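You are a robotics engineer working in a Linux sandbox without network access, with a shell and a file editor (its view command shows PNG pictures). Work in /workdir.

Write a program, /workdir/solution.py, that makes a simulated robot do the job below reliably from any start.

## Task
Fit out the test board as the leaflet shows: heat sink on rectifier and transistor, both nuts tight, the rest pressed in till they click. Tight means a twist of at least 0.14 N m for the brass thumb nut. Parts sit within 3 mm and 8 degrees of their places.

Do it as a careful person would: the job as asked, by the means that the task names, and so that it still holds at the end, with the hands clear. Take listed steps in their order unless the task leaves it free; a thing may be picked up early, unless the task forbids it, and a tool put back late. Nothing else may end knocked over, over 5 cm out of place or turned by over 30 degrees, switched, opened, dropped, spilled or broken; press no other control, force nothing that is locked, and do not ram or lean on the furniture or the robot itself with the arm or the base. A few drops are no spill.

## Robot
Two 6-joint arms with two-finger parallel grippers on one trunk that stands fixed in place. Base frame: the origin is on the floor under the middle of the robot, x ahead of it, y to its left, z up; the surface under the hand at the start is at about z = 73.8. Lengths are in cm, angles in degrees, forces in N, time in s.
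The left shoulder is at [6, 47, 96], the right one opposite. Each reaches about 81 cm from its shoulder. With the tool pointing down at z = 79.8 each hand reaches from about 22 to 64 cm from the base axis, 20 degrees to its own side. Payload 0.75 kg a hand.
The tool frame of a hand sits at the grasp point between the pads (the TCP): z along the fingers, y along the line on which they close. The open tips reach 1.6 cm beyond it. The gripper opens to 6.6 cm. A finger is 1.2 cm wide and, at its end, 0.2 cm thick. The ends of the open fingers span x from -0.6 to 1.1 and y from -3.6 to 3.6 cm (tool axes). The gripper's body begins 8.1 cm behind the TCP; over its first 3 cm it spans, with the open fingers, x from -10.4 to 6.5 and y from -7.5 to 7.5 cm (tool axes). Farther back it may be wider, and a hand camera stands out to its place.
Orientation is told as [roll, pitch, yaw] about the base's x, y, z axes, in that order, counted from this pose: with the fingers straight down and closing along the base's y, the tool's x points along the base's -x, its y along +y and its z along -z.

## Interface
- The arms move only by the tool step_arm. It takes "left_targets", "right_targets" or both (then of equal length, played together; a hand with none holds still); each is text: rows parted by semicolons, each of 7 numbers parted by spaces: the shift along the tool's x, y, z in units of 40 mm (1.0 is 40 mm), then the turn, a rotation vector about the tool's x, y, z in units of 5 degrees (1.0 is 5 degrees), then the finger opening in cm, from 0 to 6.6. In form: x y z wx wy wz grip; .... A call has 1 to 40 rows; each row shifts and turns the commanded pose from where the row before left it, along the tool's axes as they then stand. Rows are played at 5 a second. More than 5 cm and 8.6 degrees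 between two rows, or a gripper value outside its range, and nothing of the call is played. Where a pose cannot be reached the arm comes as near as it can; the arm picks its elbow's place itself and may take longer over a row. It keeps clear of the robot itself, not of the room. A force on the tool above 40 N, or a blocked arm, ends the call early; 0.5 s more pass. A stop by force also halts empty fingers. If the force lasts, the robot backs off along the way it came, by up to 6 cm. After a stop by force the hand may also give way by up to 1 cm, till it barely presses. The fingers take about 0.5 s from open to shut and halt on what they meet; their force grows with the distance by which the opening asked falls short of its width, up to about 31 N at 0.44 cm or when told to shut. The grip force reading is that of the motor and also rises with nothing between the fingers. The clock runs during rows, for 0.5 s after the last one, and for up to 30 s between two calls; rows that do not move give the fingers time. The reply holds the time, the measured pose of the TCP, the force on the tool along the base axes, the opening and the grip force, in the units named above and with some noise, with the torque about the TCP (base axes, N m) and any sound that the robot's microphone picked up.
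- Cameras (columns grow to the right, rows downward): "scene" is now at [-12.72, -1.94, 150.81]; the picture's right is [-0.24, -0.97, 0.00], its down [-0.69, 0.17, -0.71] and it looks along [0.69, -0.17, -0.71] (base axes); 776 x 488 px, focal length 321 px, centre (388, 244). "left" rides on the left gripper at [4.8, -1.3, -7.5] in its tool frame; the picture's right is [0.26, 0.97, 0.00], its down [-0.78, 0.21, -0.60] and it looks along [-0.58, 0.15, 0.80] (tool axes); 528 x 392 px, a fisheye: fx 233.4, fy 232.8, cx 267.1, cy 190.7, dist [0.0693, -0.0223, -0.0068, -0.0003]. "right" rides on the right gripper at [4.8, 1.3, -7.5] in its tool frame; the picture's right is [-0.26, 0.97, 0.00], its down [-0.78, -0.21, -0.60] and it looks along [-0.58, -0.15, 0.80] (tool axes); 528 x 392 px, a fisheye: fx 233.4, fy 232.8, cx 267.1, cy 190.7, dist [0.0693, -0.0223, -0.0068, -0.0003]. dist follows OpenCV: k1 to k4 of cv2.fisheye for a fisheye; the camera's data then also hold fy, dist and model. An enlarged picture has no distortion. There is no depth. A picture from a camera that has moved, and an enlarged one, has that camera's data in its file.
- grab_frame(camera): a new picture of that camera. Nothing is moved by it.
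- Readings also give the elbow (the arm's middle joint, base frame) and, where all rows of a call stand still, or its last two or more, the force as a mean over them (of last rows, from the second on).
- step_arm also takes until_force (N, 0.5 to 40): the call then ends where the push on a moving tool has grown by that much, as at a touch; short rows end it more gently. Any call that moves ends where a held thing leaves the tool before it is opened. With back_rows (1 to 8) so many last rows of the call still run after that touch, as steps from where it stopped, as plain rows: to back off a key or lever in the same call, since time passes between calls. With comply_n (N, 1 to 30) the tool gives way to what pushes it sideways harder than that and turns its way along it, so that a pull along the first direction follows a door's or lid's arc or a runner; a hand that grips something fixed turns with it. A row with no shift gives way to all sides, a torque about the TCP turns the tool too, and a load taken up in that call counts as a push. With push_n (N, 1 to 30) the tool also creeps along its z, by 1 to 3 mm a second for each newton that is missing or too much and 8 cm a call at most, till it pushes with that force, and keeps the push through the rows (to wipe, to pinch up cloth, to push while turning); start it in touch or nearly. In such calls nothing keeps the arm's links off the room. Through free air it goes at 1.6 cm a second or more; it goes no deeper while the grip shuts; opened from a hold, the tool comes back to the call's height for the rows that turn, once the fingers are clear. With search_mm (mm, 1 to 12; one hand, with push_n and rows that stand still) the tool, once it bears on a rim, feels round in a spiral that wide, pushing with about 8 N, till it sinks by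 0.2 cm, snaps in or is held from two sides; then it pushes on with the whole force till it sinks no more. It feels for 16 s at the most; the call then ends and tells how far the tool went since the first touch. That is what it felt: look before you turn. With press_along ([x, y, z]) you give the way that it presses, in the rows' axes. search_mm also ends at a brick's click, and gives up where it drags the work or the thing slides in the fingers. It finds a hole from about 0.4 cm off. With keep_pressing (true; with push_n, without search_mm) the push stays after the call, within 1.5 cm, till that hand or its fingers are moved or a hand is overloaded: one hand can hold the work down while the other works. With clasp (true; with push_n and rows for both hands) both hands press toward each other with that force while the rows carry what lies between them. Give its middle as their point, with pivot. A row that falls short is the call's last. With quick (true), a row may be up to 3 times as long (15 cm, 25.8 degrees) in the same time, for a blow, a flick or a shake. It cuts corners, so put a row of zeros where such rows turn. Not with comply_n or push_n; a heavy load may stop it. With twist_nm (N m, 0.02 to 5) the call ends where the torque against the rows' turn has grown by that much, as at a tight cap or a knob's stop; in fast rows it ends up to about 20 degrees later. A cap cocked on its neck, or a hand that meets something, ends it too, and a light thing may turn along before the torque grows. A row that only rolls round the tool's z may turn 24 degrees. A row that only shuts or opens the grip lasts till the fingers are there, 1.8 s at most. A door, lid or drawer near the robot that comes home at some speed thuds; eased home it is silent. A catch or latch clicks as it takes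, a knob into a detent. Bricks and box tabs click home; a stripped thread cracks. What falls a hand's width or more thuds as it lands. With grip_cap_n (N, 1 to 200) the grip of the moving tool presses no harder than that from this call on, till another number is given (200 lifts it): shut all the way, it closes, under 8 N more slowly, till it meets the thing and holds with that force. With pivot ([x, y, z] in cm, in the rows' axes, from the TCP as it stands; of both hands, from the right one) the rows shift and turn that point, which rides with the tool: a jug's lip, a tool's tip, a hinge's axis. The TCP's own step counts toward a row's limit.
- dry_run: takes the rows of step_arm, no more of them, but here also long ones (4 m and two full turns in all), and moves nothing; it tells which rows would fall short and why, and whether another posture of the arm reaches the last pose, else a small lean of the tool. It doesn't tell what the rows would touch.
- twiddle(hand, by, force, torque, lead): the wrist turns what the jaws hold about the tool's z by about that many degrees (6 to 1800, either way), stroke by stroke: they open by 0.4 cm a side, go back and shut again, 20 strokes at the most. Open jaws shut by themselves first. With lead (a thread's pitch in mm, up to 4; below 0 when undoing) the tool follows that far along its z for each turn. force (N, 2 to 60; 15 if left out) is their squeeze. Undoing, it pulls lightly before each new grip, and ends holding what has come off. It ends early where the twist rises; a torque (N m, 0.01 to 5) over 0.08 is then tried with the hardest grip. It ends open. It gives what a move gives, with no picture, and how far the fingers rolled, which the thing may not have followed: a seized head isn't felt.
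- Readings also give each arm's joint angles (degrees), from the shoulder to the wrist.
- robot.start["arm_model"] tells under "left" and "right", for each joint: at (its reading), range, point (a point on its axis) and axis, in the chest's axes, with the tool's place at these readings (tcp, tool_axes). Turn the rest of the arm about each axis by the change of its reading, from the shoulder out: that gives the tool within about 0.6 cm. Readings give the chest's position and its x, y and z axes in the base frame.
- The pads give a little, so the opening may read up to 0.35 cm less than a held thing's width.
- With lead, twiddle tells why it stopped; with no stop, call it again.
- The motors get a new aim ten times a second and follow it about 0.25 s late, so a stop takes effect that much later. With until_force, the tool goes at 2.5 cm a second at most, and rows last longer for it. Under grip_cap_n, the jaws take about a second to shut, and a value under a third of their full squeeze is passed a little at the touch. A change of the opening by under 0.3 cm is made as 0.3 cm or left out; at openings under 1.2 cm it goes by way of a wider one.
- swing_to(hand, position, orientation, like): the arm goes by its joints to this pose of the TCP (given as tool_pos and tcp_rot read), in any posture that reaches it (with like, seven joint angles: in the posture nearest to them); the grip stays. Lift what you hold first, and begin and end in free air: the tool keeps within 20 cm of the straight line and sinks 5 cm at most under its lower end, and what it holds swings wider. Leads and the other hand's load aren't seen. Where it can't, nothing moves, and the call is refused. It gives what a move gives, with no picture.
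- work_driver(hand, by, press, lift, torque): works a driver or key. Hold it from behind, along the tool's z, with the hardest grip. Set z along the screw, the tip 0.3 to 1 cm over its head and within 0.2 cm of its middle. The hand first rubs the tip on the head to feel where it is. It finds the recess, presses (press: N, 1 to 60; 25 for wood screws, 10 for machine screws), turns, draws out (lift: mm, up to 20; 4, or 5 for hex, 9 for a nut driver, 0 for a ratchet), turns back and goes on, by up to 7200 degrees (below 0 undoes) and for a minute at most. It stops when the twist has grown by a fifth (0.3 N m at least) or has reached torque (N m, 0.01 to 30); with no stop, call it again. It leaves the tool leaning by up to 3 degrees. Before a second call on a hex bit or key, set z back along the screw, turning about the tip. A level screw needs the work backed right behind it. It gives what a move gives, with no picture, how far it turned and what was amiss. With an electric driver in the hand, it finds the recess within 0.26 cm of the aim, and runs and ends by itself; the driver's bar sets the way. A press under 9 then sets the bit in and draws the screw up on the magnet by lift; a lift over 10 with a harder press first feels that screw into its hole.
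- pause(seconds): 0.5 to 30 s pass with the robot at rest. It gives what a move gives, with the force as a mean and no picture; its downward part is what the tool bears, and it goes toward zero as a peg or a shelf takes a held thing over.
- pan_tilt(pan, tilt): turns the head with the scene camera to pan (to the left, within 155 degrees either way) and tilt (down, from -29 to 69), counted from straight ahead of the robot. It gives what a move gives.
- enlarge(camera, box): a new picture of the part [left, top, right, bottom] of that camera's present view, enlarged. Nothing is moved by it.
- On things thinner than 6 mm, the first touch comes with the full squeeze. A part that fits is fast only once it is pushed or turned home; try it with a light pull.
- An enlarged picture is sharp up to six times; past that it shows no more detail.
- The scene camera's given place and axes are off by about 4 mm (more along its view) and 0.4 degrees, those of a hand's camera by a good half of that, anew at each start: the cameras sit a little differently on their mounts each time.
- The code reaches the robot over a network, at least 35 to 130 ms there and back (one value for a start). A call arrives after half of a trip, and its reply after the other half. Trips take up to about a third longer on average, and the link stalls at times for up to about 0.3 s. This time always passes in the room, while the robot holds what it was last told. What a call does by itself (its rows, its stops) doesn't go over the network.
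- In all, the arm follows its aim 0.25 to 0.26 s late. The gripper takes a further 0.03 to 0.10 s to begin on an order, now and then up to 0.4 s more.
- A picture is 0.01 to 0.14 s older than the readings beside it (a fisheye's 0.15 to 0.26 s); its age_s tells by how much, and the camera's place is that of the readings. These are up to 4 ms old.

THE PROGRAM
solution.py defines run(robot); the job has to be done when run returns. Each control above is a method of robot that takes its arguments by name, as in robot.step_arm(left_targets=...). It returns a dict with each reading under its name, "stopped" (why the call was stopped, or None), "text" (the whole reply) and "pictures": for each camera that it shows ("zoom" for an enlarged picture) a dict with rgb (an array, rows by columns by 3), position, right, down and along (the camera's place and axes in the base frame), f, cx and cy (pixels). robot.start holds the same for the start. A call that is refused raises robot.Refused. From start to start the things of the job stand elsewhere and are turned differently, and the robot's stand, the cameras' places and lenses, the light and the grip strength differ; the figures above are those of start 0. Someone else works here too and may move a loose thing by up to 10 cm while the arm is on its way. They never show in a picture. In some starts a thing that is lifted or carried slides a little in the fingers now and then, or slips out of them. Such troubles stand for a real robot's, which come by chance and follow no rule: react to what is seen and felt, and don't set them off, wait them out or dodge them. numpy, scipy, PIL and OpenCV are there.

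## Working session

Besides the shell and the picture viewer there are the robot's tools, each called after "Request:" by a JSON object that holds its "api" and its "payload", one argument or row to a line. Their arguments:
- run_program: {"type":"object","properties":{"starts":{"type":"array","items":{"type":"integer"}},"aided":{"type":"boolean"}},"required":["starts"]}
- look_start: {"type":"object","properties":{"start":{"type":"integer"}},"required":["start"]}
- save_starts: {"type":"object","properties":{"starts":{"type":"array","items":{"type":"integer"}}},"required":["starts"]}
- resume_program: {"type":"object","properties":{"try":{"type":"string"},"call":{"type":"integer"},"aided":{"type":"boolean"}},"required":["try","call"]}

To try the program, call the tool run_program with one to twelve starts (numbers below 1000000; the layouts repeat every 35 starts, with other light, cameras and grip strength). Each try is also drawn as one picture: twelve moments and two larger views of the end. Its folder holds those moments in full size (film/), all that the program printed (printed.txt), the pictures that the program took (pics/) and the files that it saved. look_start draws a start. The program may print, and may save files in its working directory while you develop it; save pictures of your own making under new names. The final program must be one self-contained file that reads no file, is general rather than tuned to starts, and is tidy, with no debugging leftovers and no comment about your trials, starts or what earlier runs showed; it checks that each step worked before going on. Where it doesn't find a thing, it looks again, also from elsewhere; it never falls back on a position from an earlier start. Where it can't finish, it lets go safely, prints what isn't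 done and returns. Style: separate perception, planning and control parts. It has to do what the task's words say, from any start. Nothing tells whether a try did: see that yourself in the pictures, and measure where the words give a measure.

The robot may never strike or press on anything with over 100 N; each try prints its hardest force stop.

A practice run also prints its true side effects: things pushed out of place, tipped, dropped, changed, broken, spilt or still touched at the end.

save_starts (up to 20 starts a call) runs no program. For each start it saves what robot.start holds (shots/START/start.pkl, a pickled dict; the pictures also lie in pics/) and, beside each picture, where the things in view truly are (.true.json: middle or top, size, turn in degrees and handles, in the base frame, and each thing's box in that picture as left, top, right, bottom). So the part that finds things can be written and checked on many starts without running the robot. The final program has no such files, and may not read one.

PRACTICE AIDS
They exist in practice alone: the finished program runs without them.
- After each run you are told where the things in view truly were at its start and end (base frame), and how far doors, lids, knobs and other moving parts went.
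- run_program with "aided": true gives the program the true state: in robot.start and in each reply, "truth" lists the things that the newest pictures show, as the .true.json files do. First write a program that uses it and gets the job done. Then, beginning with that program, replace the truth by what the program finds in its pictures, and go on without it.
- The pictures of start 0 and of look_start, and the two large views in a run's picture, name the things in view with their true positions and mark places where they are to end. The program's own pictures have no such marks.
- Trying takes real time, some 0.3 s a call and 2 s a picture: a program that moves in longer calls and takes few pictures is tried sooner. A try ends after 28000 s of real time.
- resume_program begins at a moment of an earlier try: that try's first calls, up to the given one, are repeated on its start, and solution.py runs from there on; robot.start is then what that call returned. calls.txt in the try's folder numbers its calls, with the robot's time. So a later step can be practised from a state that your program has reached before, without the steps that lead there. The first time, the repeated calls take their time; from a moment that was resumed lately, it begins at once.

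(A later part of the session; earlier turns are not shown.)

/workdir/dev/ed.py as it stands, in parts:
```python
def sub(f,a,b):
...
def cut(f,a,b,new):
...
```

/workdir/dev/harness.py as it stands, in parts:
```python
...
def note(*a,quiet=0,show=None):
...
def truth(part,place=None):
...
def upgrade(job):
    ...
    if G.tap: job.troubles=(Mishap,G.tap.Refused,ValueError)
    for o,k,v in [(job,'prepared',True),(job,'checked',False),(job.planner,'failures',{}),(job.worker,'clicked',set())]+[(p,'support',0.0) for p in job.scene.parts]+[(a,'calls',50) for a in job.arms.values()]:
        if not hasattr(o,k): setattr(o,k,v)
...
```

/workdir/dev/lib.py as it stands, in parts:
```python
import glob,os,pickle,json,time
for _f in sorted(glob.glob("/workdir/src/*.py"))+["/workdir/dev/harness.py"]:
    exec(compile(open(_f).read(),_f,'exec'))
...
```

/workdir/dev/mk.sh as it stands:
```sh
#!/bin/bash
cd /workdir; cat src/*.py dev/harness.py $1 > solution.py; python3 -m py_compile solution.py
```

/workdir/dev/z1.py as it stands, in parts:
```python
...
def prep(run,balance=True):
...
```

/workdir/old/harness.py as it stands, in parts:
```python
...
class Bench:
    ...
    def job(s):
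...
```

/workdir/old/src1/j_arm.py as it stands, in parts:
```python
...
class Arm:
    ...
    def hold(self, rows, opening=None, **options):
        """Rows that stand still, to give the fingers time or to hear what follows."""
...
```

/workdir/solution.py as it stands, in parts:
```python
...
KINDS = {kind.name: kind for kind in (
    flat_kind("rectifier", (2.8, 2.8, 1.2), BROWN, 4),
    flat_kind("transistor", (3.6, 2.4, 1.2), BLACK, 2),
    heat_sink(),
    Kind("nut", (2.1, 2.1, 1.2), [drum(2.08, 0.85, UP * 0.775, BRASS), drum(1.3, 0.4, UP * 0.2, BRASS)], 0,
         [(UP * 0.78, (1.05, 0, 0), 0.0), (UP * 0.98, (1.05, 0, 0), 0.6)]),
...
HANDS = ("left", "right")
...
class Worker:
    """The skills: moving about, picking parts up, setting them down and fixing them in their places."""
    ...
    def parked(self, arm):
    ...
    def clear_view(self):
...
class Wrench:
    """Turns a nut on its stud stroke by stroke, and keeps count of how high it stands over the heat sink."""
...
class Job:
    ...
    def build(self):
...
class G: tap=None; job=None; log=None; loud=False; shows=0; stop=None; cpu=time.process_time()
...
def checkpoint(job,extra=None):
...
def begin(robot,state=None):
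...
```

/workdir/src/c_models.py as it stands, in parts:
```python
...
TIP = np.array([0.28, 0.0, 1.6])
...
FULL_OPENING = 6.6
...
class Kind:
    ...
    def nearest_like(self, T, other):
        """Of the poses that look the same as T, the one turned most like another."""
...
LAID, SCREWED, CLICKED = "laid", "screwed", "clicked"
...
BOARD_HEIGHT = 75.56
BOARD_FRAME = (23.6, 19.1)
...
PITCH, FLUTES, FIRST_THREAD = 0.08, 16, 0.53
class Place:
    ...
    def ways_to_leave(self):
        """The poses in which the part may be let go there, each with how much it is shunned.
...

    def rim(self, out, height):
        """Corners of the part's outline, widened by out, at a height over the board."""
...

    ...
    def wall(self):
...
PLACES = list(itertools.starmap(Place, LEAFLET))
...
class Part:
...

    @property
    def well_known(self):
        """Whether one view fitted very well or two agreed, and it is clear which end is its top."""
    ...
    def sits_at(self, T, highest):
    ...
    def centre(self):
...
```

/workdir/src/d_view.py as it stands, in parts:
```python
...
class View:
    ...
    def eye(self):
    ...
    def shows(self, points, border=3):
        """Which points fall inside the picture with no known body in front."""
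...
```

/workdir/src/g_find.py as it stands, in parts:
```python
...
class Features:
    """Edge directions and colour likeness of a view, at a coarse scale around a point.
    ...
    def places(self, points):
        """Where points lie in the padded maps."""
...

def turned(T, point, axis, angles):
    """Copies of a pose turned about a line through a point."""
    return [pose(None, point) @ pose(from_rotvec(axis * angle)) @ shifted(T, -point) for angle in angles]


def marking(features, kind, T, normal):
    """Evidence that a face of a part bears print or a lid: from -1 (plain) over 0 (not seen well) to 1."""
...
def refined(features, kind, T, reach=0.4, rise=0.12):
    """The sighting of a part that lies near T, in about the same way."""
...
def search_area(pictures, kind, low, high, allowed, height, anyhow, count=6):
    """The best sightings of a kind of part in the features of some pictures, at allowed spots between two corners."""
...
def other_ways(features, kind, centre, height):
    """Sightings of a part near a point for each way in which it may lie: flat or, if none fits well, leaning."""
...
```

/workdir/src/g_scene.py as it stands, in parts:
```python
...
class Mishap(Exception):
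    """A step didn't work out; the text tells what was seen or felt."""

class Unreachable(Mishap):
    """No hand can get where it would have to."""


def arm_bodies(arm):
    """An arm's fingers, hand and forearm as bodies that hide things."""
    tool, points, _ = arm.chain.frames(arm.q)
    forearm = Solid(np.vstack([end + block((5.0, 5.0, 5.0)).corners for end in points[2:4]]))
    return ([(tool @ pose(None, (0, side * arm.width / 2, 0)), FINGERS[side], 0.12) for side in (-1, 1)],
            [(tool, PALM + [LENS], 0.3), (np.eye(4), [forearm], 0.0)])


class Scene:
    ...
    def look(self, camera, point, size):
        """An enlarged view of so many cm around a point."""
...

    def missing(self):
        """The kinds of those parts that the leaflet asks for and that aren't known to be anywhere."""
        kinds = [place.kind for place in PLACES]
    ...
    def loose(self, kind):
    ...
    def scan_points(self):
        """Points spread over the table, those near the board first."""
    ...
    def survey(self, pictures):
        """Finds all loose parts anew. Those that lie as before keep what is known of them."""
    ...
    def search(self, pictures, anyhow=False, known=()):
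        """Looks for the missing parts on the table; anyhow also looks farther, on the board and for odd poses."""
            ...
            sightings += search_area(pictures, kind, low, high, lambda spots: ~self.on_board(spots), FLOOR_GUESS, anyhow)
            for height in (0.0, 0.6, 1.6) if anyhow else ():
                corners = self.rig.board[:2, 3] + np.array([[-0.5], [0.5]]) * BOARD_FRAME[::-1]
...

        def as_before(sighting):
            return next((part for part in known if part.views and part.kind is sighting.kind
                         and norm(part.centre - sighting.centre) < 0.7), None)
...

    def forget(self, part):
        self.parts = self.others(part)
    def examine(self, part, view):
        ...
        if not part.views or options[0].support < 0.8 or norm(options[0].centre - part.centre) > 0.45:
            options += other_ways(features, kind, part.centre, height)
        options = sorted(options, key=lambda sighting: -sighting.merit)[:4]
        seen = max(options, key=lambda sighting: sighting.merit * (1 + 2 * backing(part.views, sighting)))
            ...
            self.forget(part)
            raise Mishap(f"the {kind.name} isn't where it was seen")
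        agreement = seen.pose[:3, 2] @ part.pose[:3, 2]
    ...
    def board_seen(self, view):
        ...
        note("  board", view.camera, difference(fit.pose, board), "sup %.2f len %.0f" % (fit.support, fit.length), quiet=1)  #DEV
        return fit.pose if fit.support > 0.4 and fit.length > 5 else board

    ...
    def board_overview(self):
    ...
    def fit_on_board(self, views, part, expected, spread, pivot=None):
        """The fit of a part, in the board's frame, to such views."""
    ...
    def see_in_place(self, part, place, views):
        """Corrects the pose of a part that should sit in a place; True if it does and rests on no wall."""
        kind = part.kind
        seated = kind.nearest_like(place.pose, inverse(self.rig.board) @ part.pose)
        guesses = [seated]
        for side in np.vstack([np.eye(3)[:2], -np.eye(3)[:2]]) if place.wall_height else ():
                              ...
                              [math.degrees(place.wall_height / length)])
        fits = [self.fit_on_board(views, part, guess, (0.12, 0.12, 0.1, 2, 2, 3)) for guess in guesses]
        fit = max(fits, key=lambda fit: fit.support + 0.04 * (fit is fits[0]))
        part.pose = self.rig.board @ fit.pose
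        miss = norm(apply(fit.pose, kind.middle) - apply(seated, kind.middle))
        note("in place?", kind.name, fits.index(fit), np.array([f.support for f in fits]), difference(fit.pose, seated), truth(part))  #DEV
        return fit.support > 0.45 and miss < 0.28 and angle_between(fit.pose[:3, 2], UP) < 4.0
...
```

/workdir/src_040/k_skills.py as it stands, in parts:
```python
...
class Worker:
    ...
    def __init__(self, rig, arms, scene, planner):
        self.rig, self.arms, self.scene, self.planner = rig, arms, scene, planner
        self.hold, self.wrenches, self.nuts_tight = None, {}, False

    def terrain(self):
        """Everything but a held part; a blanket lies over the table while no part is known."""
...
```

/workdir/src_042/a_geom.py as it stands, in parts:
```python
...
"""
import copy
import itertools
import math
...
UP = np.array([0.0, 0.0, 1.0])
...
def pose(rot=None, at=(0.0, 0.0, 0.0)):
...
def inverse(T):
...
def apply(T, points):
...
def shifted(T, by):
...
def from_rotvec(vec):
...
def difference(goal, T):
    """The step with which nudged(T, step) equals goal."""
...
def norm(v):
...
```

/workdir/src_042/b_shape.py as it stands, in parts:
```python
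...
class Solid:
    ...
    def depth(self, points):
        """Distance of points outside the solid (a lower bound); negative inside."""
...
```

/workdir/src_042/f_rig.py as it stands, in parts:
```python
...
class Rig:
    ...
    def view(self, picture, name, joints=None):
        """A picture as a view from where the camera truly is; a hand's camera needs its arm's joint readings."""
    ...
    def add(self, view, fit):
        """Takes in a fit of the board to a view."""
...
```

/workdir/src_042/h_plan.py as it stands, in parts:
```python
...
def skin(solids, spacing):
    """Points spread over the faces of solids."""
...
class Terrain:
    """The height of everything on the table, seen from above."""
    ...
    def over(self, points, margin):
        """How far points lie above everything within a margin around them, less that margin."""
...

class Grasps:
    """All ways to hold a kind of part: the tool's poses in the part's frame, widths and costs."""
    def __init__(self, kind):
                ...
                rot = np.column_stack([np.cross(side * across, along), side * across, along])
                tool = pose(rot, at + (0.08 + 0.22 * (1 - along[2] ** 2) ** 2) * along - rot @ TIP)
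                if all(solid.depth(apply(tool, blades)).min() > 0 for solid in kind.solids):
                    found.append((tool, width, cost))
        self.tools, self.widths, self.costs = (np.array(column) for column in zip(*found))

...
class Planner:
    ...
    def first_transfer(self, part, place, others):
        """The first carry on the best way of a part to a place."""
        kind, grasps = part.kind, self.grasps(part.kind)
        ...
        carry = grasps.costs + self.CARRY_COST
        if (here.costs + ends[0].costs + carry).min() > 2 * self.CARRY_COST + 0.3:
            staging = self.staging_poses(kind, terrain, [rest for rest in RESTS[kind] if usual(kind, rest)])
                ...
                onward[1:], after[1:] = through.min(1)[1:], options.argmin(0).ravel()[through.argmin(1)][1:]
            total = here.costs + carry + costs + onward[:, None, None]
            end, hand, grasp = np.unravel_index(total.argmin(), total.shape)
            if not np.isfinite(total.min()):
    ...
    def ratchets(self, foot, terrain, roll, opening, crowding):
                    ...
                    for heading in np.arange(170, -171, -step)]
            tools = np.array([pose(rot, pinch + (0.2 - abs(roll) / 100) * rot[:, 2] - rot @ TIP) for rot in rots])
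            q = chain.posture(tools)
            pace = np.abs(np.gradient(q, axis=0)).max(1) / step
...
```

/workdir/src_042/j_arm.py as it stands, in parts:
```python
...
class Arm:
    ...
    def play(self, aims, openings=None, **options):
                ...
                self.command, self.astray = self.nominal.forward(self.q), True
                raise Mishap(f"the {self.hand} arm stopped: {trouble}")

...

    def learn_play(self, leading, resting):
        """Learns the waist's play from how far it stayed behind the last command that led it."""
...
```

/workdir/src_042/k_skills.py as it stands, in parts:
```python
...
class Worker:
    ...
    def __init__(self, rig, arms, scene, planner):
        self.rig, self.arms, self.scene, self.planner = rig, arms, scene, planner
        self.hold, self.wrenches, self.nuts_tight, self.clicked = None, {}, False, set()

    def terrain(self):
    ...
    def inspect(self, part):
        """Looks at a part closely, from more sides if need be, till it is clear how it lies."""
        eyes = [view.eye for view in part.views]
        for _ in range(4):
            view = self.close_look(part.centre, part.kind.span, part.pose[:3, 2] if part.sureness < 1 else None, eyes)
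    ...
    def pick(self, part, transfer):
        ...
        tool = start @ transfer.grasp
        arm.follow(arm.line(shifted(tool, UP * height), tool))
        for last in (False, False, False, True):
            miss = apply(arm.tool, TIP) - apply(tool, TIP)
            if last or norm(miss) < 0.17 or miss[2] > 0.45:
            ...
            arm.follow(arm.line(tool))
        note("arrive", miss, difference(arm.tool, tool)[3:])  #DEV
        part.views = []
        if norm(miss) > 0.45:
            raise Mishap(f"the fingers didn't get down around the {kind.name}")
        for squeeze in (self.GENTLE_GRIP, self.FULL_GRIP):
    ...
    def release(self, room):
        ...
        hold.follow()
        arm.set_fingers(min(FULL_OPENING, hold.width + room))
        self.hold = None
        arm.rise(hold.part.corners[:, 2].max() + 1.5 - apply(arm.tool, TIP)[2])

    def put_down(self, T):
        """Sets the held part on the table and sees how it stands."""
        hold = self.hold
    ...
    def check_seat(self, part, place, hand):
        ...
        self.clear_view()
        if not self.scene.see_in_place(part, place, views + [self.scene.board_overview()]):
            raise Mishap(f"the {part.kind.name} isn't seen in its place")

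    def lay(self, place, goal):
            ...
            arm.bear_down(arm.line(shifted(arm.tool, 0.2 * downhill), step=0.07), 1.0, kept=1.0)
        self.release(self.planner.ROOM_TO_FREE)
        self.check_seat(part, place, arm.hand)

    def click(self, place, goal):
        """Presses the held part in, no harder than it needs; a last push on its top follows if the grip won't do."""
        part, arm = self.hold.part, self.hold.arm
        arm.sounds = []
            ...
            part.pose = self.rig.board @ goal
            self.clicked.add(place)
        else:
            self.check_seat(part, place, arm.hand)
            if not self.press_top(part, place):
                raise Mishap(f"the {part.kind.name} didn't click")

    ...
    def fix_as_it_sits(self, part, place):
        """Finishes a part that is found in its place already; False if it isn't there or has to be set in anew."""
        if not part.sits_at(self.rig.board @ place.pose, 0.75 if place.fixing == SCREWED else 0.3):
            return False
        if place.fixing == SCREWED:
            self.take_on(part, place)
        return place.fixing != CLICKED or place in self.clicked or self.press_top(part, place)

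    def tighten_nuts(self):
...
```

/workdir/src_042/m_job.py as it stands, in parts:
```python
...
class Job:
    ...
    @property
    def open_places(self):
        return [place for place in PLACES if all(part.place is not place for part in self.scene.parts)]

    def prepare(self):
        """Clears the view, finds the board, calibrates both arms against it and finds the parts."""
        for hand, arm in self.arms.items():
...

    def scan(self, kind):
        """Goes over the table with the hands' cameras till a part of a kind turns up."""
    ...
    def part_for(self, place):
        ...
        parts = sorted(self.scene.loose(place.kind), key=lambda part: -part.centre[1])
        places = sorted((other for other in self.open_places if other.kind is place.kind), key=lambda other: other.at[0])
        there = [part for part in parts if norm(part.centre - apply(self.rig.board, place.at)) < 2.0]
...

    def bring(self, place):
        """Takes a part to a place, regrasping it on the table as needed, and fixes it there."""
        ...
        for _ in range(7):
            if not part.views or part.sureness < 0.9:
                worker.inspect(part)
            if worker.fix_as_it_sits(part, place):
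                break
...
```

```bash
cd /workdir; sed -n 1,16p src/a_geom.py; cat > /tmp/e.py <<'E'
exec(open('/workdir/dev/ed.py').read())
# exceptions
sub('g_scene.py','''class Unreachable(Mishap):
    """No hand can get where it would have to."""
''','''class Unreachable(Mishap):
    """No hand can get where it would have to."""


class NotThere(Mishap):
    """A close look doesn't bear out where a part was thought to be."""


class Slip(Mishap):
    """A move ended as a thing left the fingers."""
''')
sub('g_scene.py','''raise Mishap(f"the {kind.name} isn't where it was seen")''','''raise NotThere(f"the {kind.name} isn't where it was seen")''')
sub('j_arm.py','''raise Mishap(f"the {self.hand} arm stopped: {trouble}")''','''raise (Slip if "left the tool" in trouble else Mishap)(f"the {self.hand} arm stopped: {trouble}")''')
sub('k_skills.py','''        arm.set_fingers(min(FULL_OPENING, hold.width + room))
        self.hold = None
        arm.rise(hold.part.corners[:, 2].max() + 1.5 - apply(arm.tool, TIP)[2])
''','''        arm.set_fingers(min(FULL_OPENING, hold.width + room))
        self.hold = None
        with contextlib.suppress(Slip):
            arm.rise(hold.part.corners[:, 2].max() + 1.5 - apply(arm.tool, TIP)[2])
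        arm.regain()
''')
sub('k_skills.py','''        self.release(self.planner.ROOM_TO_FREE)
        arm.regain()
''','''        self.release(self.planner.ROOM_TO_FREE)
''')
sub('a_geom.py','import copy\n','import contextlib\nimport copy\n')
# sockets
sub('c_models.py','''    def rim(self, out, height):''','''    def ways_to_sit(self, like):
        """The part's seated pose that is turned most like another pose, and then those with one side up on the wall."""
        seated = self.kind.nearest_like(self.pose, like)
        ways = [seated]
        for side in np.vstack([np.eye(3)[:2], -np.eye(3)[:2]]) if self.wall_height else ():
            length = np.abs(side) @ self.kind.size
            ways += turned(shifted(seated, 0.25 * side), self.at - side * length / 2, np.cross(side, UP),
                           [math.degrees(self.wall_height / length)])
        return ways

    def rim(self, out, height):''')
cut('g_scene.py','''        seated = kind.nearest_like(place.pose, inverse(self.rig.board) @ part.pose)
''','''        fits = [self.fit_on_board(views, part, guess''','''        guesses = place.ways_to_sit(inverse(self.rig.board) @ part.pose)
''')
sub('g_scene.py','apply(seated, kind.middle))','apply(guesses[0], kind.middle))')
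sub('g_scene.py','difference(fit.pose, seated), truth(part))  #DEV','difference(fit.pose, guesses[0]), truth(part))  #DEV')
cut('g_find.py','def turned(T, point, axis, angles):','def marking(','')
s=open('/workdir/src/a_geom.py').read()
open('/workdir/src/a_geom.py','w').write(s+'''

def turned(T, point, axis, angles):
    """Copies of a pose turned about a line through a point."""
    return [pose(None, point) @ pose(from_rotvec(axis * angle)) @ shifted(T, -point) for angle in angles]
''')
sub('g_scene.py','''    def missing(self):
        """The kinds of those parts''','''    def open_places(self):
        return [place for place in PLACES if all(part.place is not place for part in self.parts)]

    def missing(self):
        """The kinds of those parts''')
cut('g_scene.py','''            for height in (0.0, 0.6, 1.6) if anyhow else ():''','''
        def as_before''','''            sightings += self.search_on_board(pictures, kind) if anyhow else []
''')
sub('g_scene.py','''    def forget(self, part):''','''    def search_on_board(self, pictures, kind):
        """Sightings of a kind of part that rests on the board, or on what stands there, or is in its place."""
        corners = self.rig.board[:2, 3] + np.array([[-0.5], [0.5]]) * BOARD_FRAME[::-1]
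        terrain, body = Terrain(self.rig.board, self.parts), skin(kind.solids, 0.3)
        sightings = [sighting for height in (0.0, 0.6, 1.6) for sighting in
                     search_area(pictures, kind, *corners, self.on_board, BOARD_HEIGHT + height, True, 3)
                     if terrain.over(apply(sighting.pose, body), 0.2).min() < 0.15]
        return sightings + [sighting for features in pictures for sighting in self.search_places(features, kind)]

    def search_places(self, features, kind, near=None):
        """Sightings of a kind of part that sits, well or askew, in an open place: in any that is shown, or near a point."""
        board = self.rig.board
        starts = [board @ T for place in self.open_places() if place.kind is kind
                  for T in place.ways_to_sit(place.pose) + [T for T, _ in place.ways_to_leave()[:place.fixing == SCREWED]]]
        return [refined(features, kind, T, 0.16) for T in starts if features.view.shows(apply(T, UP * kind.size[2]), 12)[0]
                and (near is None or norm(apply(T, kind.middle) - near) < 1.5)]

    def forget(self, part):''')
sub('g_scene.py','''            options += other_ways(features, kind, part.centre, height)
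''','''            options += other_ways(features, kind, part.centre, height) + self.search_places(features, kind, part.centre)
''')
sub('g_scene.py','fit.support > 0.4 and fit.length > 5','fit.support > 0.47 and fit.length > 5')
# job
cut('m_job.py','''    @property
    def open_places''','    def prepare','')
s=open('/workdir/src/m_job.py').read().replace('self.open_places','self.scene.open_places()'); open('/workdir/src/m_job.py','w').write(s)
cut('m_job.py','    def scan(self, kind):','    def bring(','''    def searches(self):
        """Looks for the missing parts ever more thoroughly, and yields before and after each look."""
        yield
        for _ in range(2):
            self.survey()
            yield
        for point in self.scene.scan_points():
            with contextlib.suppress(Unreachable):
                self.scene.search([Features(self.worker.close_look(point, 18.0), point)], anyhow=True)
                yield

    def choice(self, place):
        """The loose part that is meant for a place; of two of a kind, the left one goes to the left place."""
        parts = sorted(self.scene.loose(place.kind), key=lambda part: -part.centre[1])
        rank = sum(other.kind is place.kind and other.at[0] < place.at[0] for other in self.scene.open_places())
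        there = [part for part in parts if norm(part.centre - apply(self.rig.board, place.at)) < 2.0]
        return there[0] if there else parts[min(rank, len(parts) - 1)]

    def part_for(self, place):
        """A loose part for a place, which a close look has borne out."""
        for _ in self.searches():
            while self.scene.loose(place.kind):
                with contextlib.suppress(NotThere):
                    part = self.choice(place)
                    self.worker.inspect(part)
                    return part
        raise Mishap(f"no {place.kind.name} is found")

''')
sub('m_job.py','''            if not part.views or part.sureness < 0.9:
                worker.inspect(part)
''','''            worker.inspect(part)
''')
sub('m_job.py','''        step = [place for place in self.scene.open_places() if place.step == self.scene.open_places()[0].step]
''','''        places = self.scene.open_places()
        step = [place for place in places if place.step == places[0].step]
''')
sub('k_skills.py','''        """Looks at a part closely, from more sides if need be, till it is clear how it lies."""
        eyes = [view.eye for view in part.views]
        for _ in range(4):''','''        """Unless it is known how a part lies, looks at it closely, from more sides if need be."""
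        eyes = [view.eye for view in part.views]
        for _ in range(0 if part.views and part.sureness >= 0.9 else 4):''')
# arrival
cut('k_skills.py','''        arm.follow(arm.line(shifted(tool, UP * height), tool))
        for last in''','''        note("arrive"''','''        arm.follow(arm.line(shifted(tool, UP * height), tool))
        miss = arm.close_in(tool)
''')
sub('k_skills.py','''        if norm(miss) > 0.45:
            raise Mishap(f"the fingers didn't get''','''        if norm(miss[:2]) > 0.38 or abs(miss[2]) > 0.45:
            raise Mishap(f"the fingers didn't get''')
sub('j_arm.py','''    def learn_play(self''','''    def close_in(self, tool):
        """Corrects the way to a pose till the fingertips are there or stand on something; tells how far off they stay."""
        miss, before = apply(self.tool, TIP) - apply(tool, TIP), 1.1
        for _ in range(4):
            if norm(miss) < 0.17 or miss[2] > max(0.3, before - 0.06):
                break
            self.follow(self.line(tool))
            miss, before = apply(self.tool, TIP) - apply(tool, TIP), miss[2]
        return miss

    def learn_play(self''')
# grips
cut('h_plan.py','''                tool = pose(rot, at + (0.08''','''        self.tools, self.widths''','''                reach = at + (0.08 + 0.22 * (1 - along[2] ** 2) ** 2) * along - rot @ TIP
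                past = past_axis(along) * (kind.folds == 0 and not endwise)
                for shift, extra in ((past, 0.0), (0.0, 1.6 * norm(past)))[:1 + (norm(past) > 0.12)]:
                    tool = pose(rot, reach + shift)
                    if all(solid.depth(apply(tool, blades)).min() > 0 for solid in kind.solids):
                        found.append((tool, width, cost + extra))
''')
sub('h_plan.py','''class Grasps:''','''def past_axis(along):
    """How much farther fingers that point some way should reach past an upright round part, lest it squeeze out."""
    return 0.5 * abs(along[2]) * along * (1, 1, 0)


class Grasps:''')
sub('h_plan.py','''            tools = np.array([pose(rot, pinch + (0.2 - abs(roll) / 100) * rot[:, 2] - rot @ TIP) for rot in rots])
''','''            tools = np.array([pose(rot, pinch + (0.2 - abs(roll) / 100) * rot[:, 2] + 0.8 * past_axis(rot[:, 2]) - rot @ TIP)
                              for rot in rots])
''')
# by way of the table
sub('h_plan.py','''        """The first carry on the best way of a part to a place."""''','''        """The first carry on the best way of a part to a place; from the board, where it may lie askew, by the table."""''')
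sub('h_plan.py','''        if (here.costs + ends[0].costs + carry).min() > 2 * self.CARRY_COST + 0.3:''','''        askew = 6.0 * (part.corners[:, 2].min() > BOARD_HEIGHT - 0.6)
        if (here.costs + ends[0].costs + carry).min() + askew > 2 * self.CARRY_COST + 0.3:''')
sub('h_plan.py','''            total = here.costs + carry + costs + onward[:, None, None]
''','''            total = here.costs + carry + costs + np.r_[askew, onward[1:]][:, None, None]
''')
sub('k_skills.py','''        self.hold, self.wrenches, self.nuts_tight, self.clicked = None, {}, False, set()
''','''        self.hold, self.wrenches, self.nuts_tight = None, {}, False
        self.clicked, self.jammed = set(), set()
''')
sub('k_skills.py','''        else:
            self.check_seat(part, place, arm.hand)
            if not self.press_top(part, place):
                raise Mishap(f"the {part.kind.name} didn't click")
''','''        else:
            self.check_seat(part, place, arm.hand)
            if not self.press_top(part, place):
                raise Mishap(f"the {part.kind.name} didn't click")
''')
sub('k_skills.py','''        if not self.scene.see_in_place(part, place, views + [self.scene.board_overview()]):
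''','''        if not self.scene.see_in_place(part, place, views + [self.scene.board_overview()]):
            self.jammed.add(place)
''')
sub('k_skills.py','''                self.clicked.add(place)
                return True
        return False
''','''                self.clicked.add(place)
                return True
        self.jammed.add(place)
        return False
''')
sub('k_skills.py','''        if not part.sits_at(self.rig.board @ place.pose, 0.75 if place.fixing == SCREWED else 0.3):
            return False
''','''        if not part.sits_at(self.rig.board @ place.pose, 0.75 if place.fixing == SCREWED else 0.3):
            return False
        if place in self.jammed:
            self.jammed.remove(place)
            return False
''')
sub('dev/harness.py',"(job.worker,'clicked',set())","(job.worker,'clicked',set()),(job.worker,'jammed',set())")
E
python3 /tmp/e.py; grep -n "open_places" dev/x*.py dev/harness.py | head
```

```text
"""Fits out the test board: finds the parts, plans grasps and regrasps, and builds it step by step.

Lengths are in cm and angles in degrees unless a name says otherwise; poses are 4x4 matrices.
"""
import copy
import itertools
import math
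import re

import cv2
import numpy as np
from scipy.spatial import ConvexHull
from scipy.spatial.transform import Rotation

# =============================================================================================
# Geometry
```

```bash
cd /workdir; python3 - <<'E'
exec(open('/workdir/dev/ed.py').read())
sub('c_models.py','''        ways = [seated]
''','''        ways = [seated] + [shifted(seated, UP * FIRST_THREAD)] * (self.fixing == SCREWED)
''')
sub('c_models.py','''        """The part's seated pose that is turned most like another pose, and then those with one side up on the wall."""''','''        """The part's seated pose that is turned most like another, and then those in which it isn't right down."""''')
sub('g_scene.py','''        board = self.rig.board
        starts = [board @ T for place in self.open_places() if place.kind is kind
                  for T in place.ways_to_sit(place.pose) + [T for T, _ in place.ways_to_leave()[:place.fixing == SCREWED]]]
''','''        starts = [self.rig.board @ T for place in self.open_places() if place.kind is kind
                  for T in place.ways_to_sit(place.pose)]
''')
E
ls shots | tr '\n' ' '; (OMP_NUM_THREADS=1 timeout 560 python3 dev/r5.py 5 7 10 14 > /tmp/a.txt 2>&1 &  OMP_NUM_THREADS=1 timeout 560 python3 dev/r5.py 19 2 8 16 > /tmp/b.txt 2>&1; wait); cat /tmp/a.txt /tmp/b.txt | awk '{c=0; for(i=1;i<=NF;i++) if($i=="cost"&&$(i+1)>c) c=$(i+1); if(c>8||/NONE|Error|RSS|^[0-9]/) print}' | cut -c1-200
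```

```text
0 1 10 11 12 13 14 15 16 17 18 19 2 3 4 5 6 7 8 9 5 [43.30  0.20 75.56]
   control c 0.3+6.9s left stage cost 12.0 w 4.4 lean 33 35 room 15 22 | left stage cost 7.7 w 4.4 lean 5 5 room 32 35 | left stage cost 5.1 w 4.4 lean 40 55 room 26 26 | left final cost 1.5 w 4.4 lea
7 [43.30 15.20 75.56]
10 [43.30 -4.80 75.56]
14 [43.30  0.20 75.56]
RSS MB 244.1796875
19 [43.30 10.20 75.56]
2 [58.30  0.20 75.56]
   rectifier 0.0+1.5s right stage cost 8.1 w 2.8 lean 30 30 room 24 5 | left final cost 5.8 w 2.8 lean 50 50 room 16 1
8 [58.30 -4.80 75.56]
   rectifier 0.9+0.6s right final cost 8.7 w 3.9 lean 51 57 room 20 0
   transisto 0.0+0.4s right final cost 8.5 w 3.6 lean 50 50 room 21 1
16 [48.30 15.20 75.56]
RSS MB 254.84765625
```

```bash
cd /workdir; cat > dev/x1.py <<'E'
def start_no(): return int(os.getcwd().split('start')[-1])
def _nutlog(w,tag):
    job=G.job
    if all(job.worker.parked(a) for a in job.arms.values()):
        for o in HANDS: job.scene.look(o,job.arms[o].tool[:3,3]-UP*30,2)
        job.scene.look('scene',w.nut.centre,4); note('NUT',tag,w.place.at[0],'h %.3f'%w.height,truth(w.nut))
_sh,_tn=Wrench.seen_height,Worker.tighten_nuts
def _sh2(s):
    h=_sh(s); _nutlog(s,'seen'); return h
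def _tn2(s):
    _tn(s); s.clear_view()
    for w in s.wrenches.values(): _nutlog(w,'tight')
Wrench.seen_height,Worker.tighten_nuts=_sh2,_tn2
def run(robot):
    G.views=[]; G.max_mishaps=8
    if 35<=start_no()<350: Worker.tighten_nuts=lambda s:setattr(s,'nuts_tight',True)
    try:
        job=begin(robot); job.build(); print('checked',job.checked)
    except Enough as e: print('end',e)
    checkpoint(job,G.views)
E
bash dev/mk.sh dev/x1.py; python3 -m pyflakes solution.py 2>/dev/null | head; OMP_NUM_THREADS=1 python3 - <<'E'
import sys; sys.argv=['x']
exec(open('/workdir/dev/z1.py').read())
job,E=prep('043_start365'); sc=job.scene; sc.parts=[]
pics=[Features(v,p) for v,p in E['over']]
sc.survey(pics); t=time.time(); sc.search(pics,anyhow=True); print(len(sc.parts),time.time()-t)
for k in KINDS.values(): print(k.name,[round(float(s.merit),2) for s in sorted(sc.search_on_board(pics,k),key=lambda s:-s.merit)[:3]],end='; ')
E
```

```text
18 3.899714946746826
rectifier [0.11, 0.09, 0.08]; transistor [0.19, 0.16, 0.15]; heat sink [0.13, 0.11, 0.11]; nut [0.0, 0.0, 0.0]; transformer [0.17, 0.12, 0.12]; grey capacitor [0.19, 0.17, 0.17]; black capacitor [0.16, 0.15, 0.13]; choke [0.12, 0.12, 0.12]; purple can [0.04, 0.03, 0.03]; blue can [0.03, 0.03, 0.03]; relay [0.08, 0.08, 0.08]; yellow capacitor [0.08, 0.08, 0.07]; buzzer [0.2, 0.16, 0.11]; control card [0.19, 0.17, 0.16]; fuse carrier [0.07, 0.06, 0.06]; 
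```

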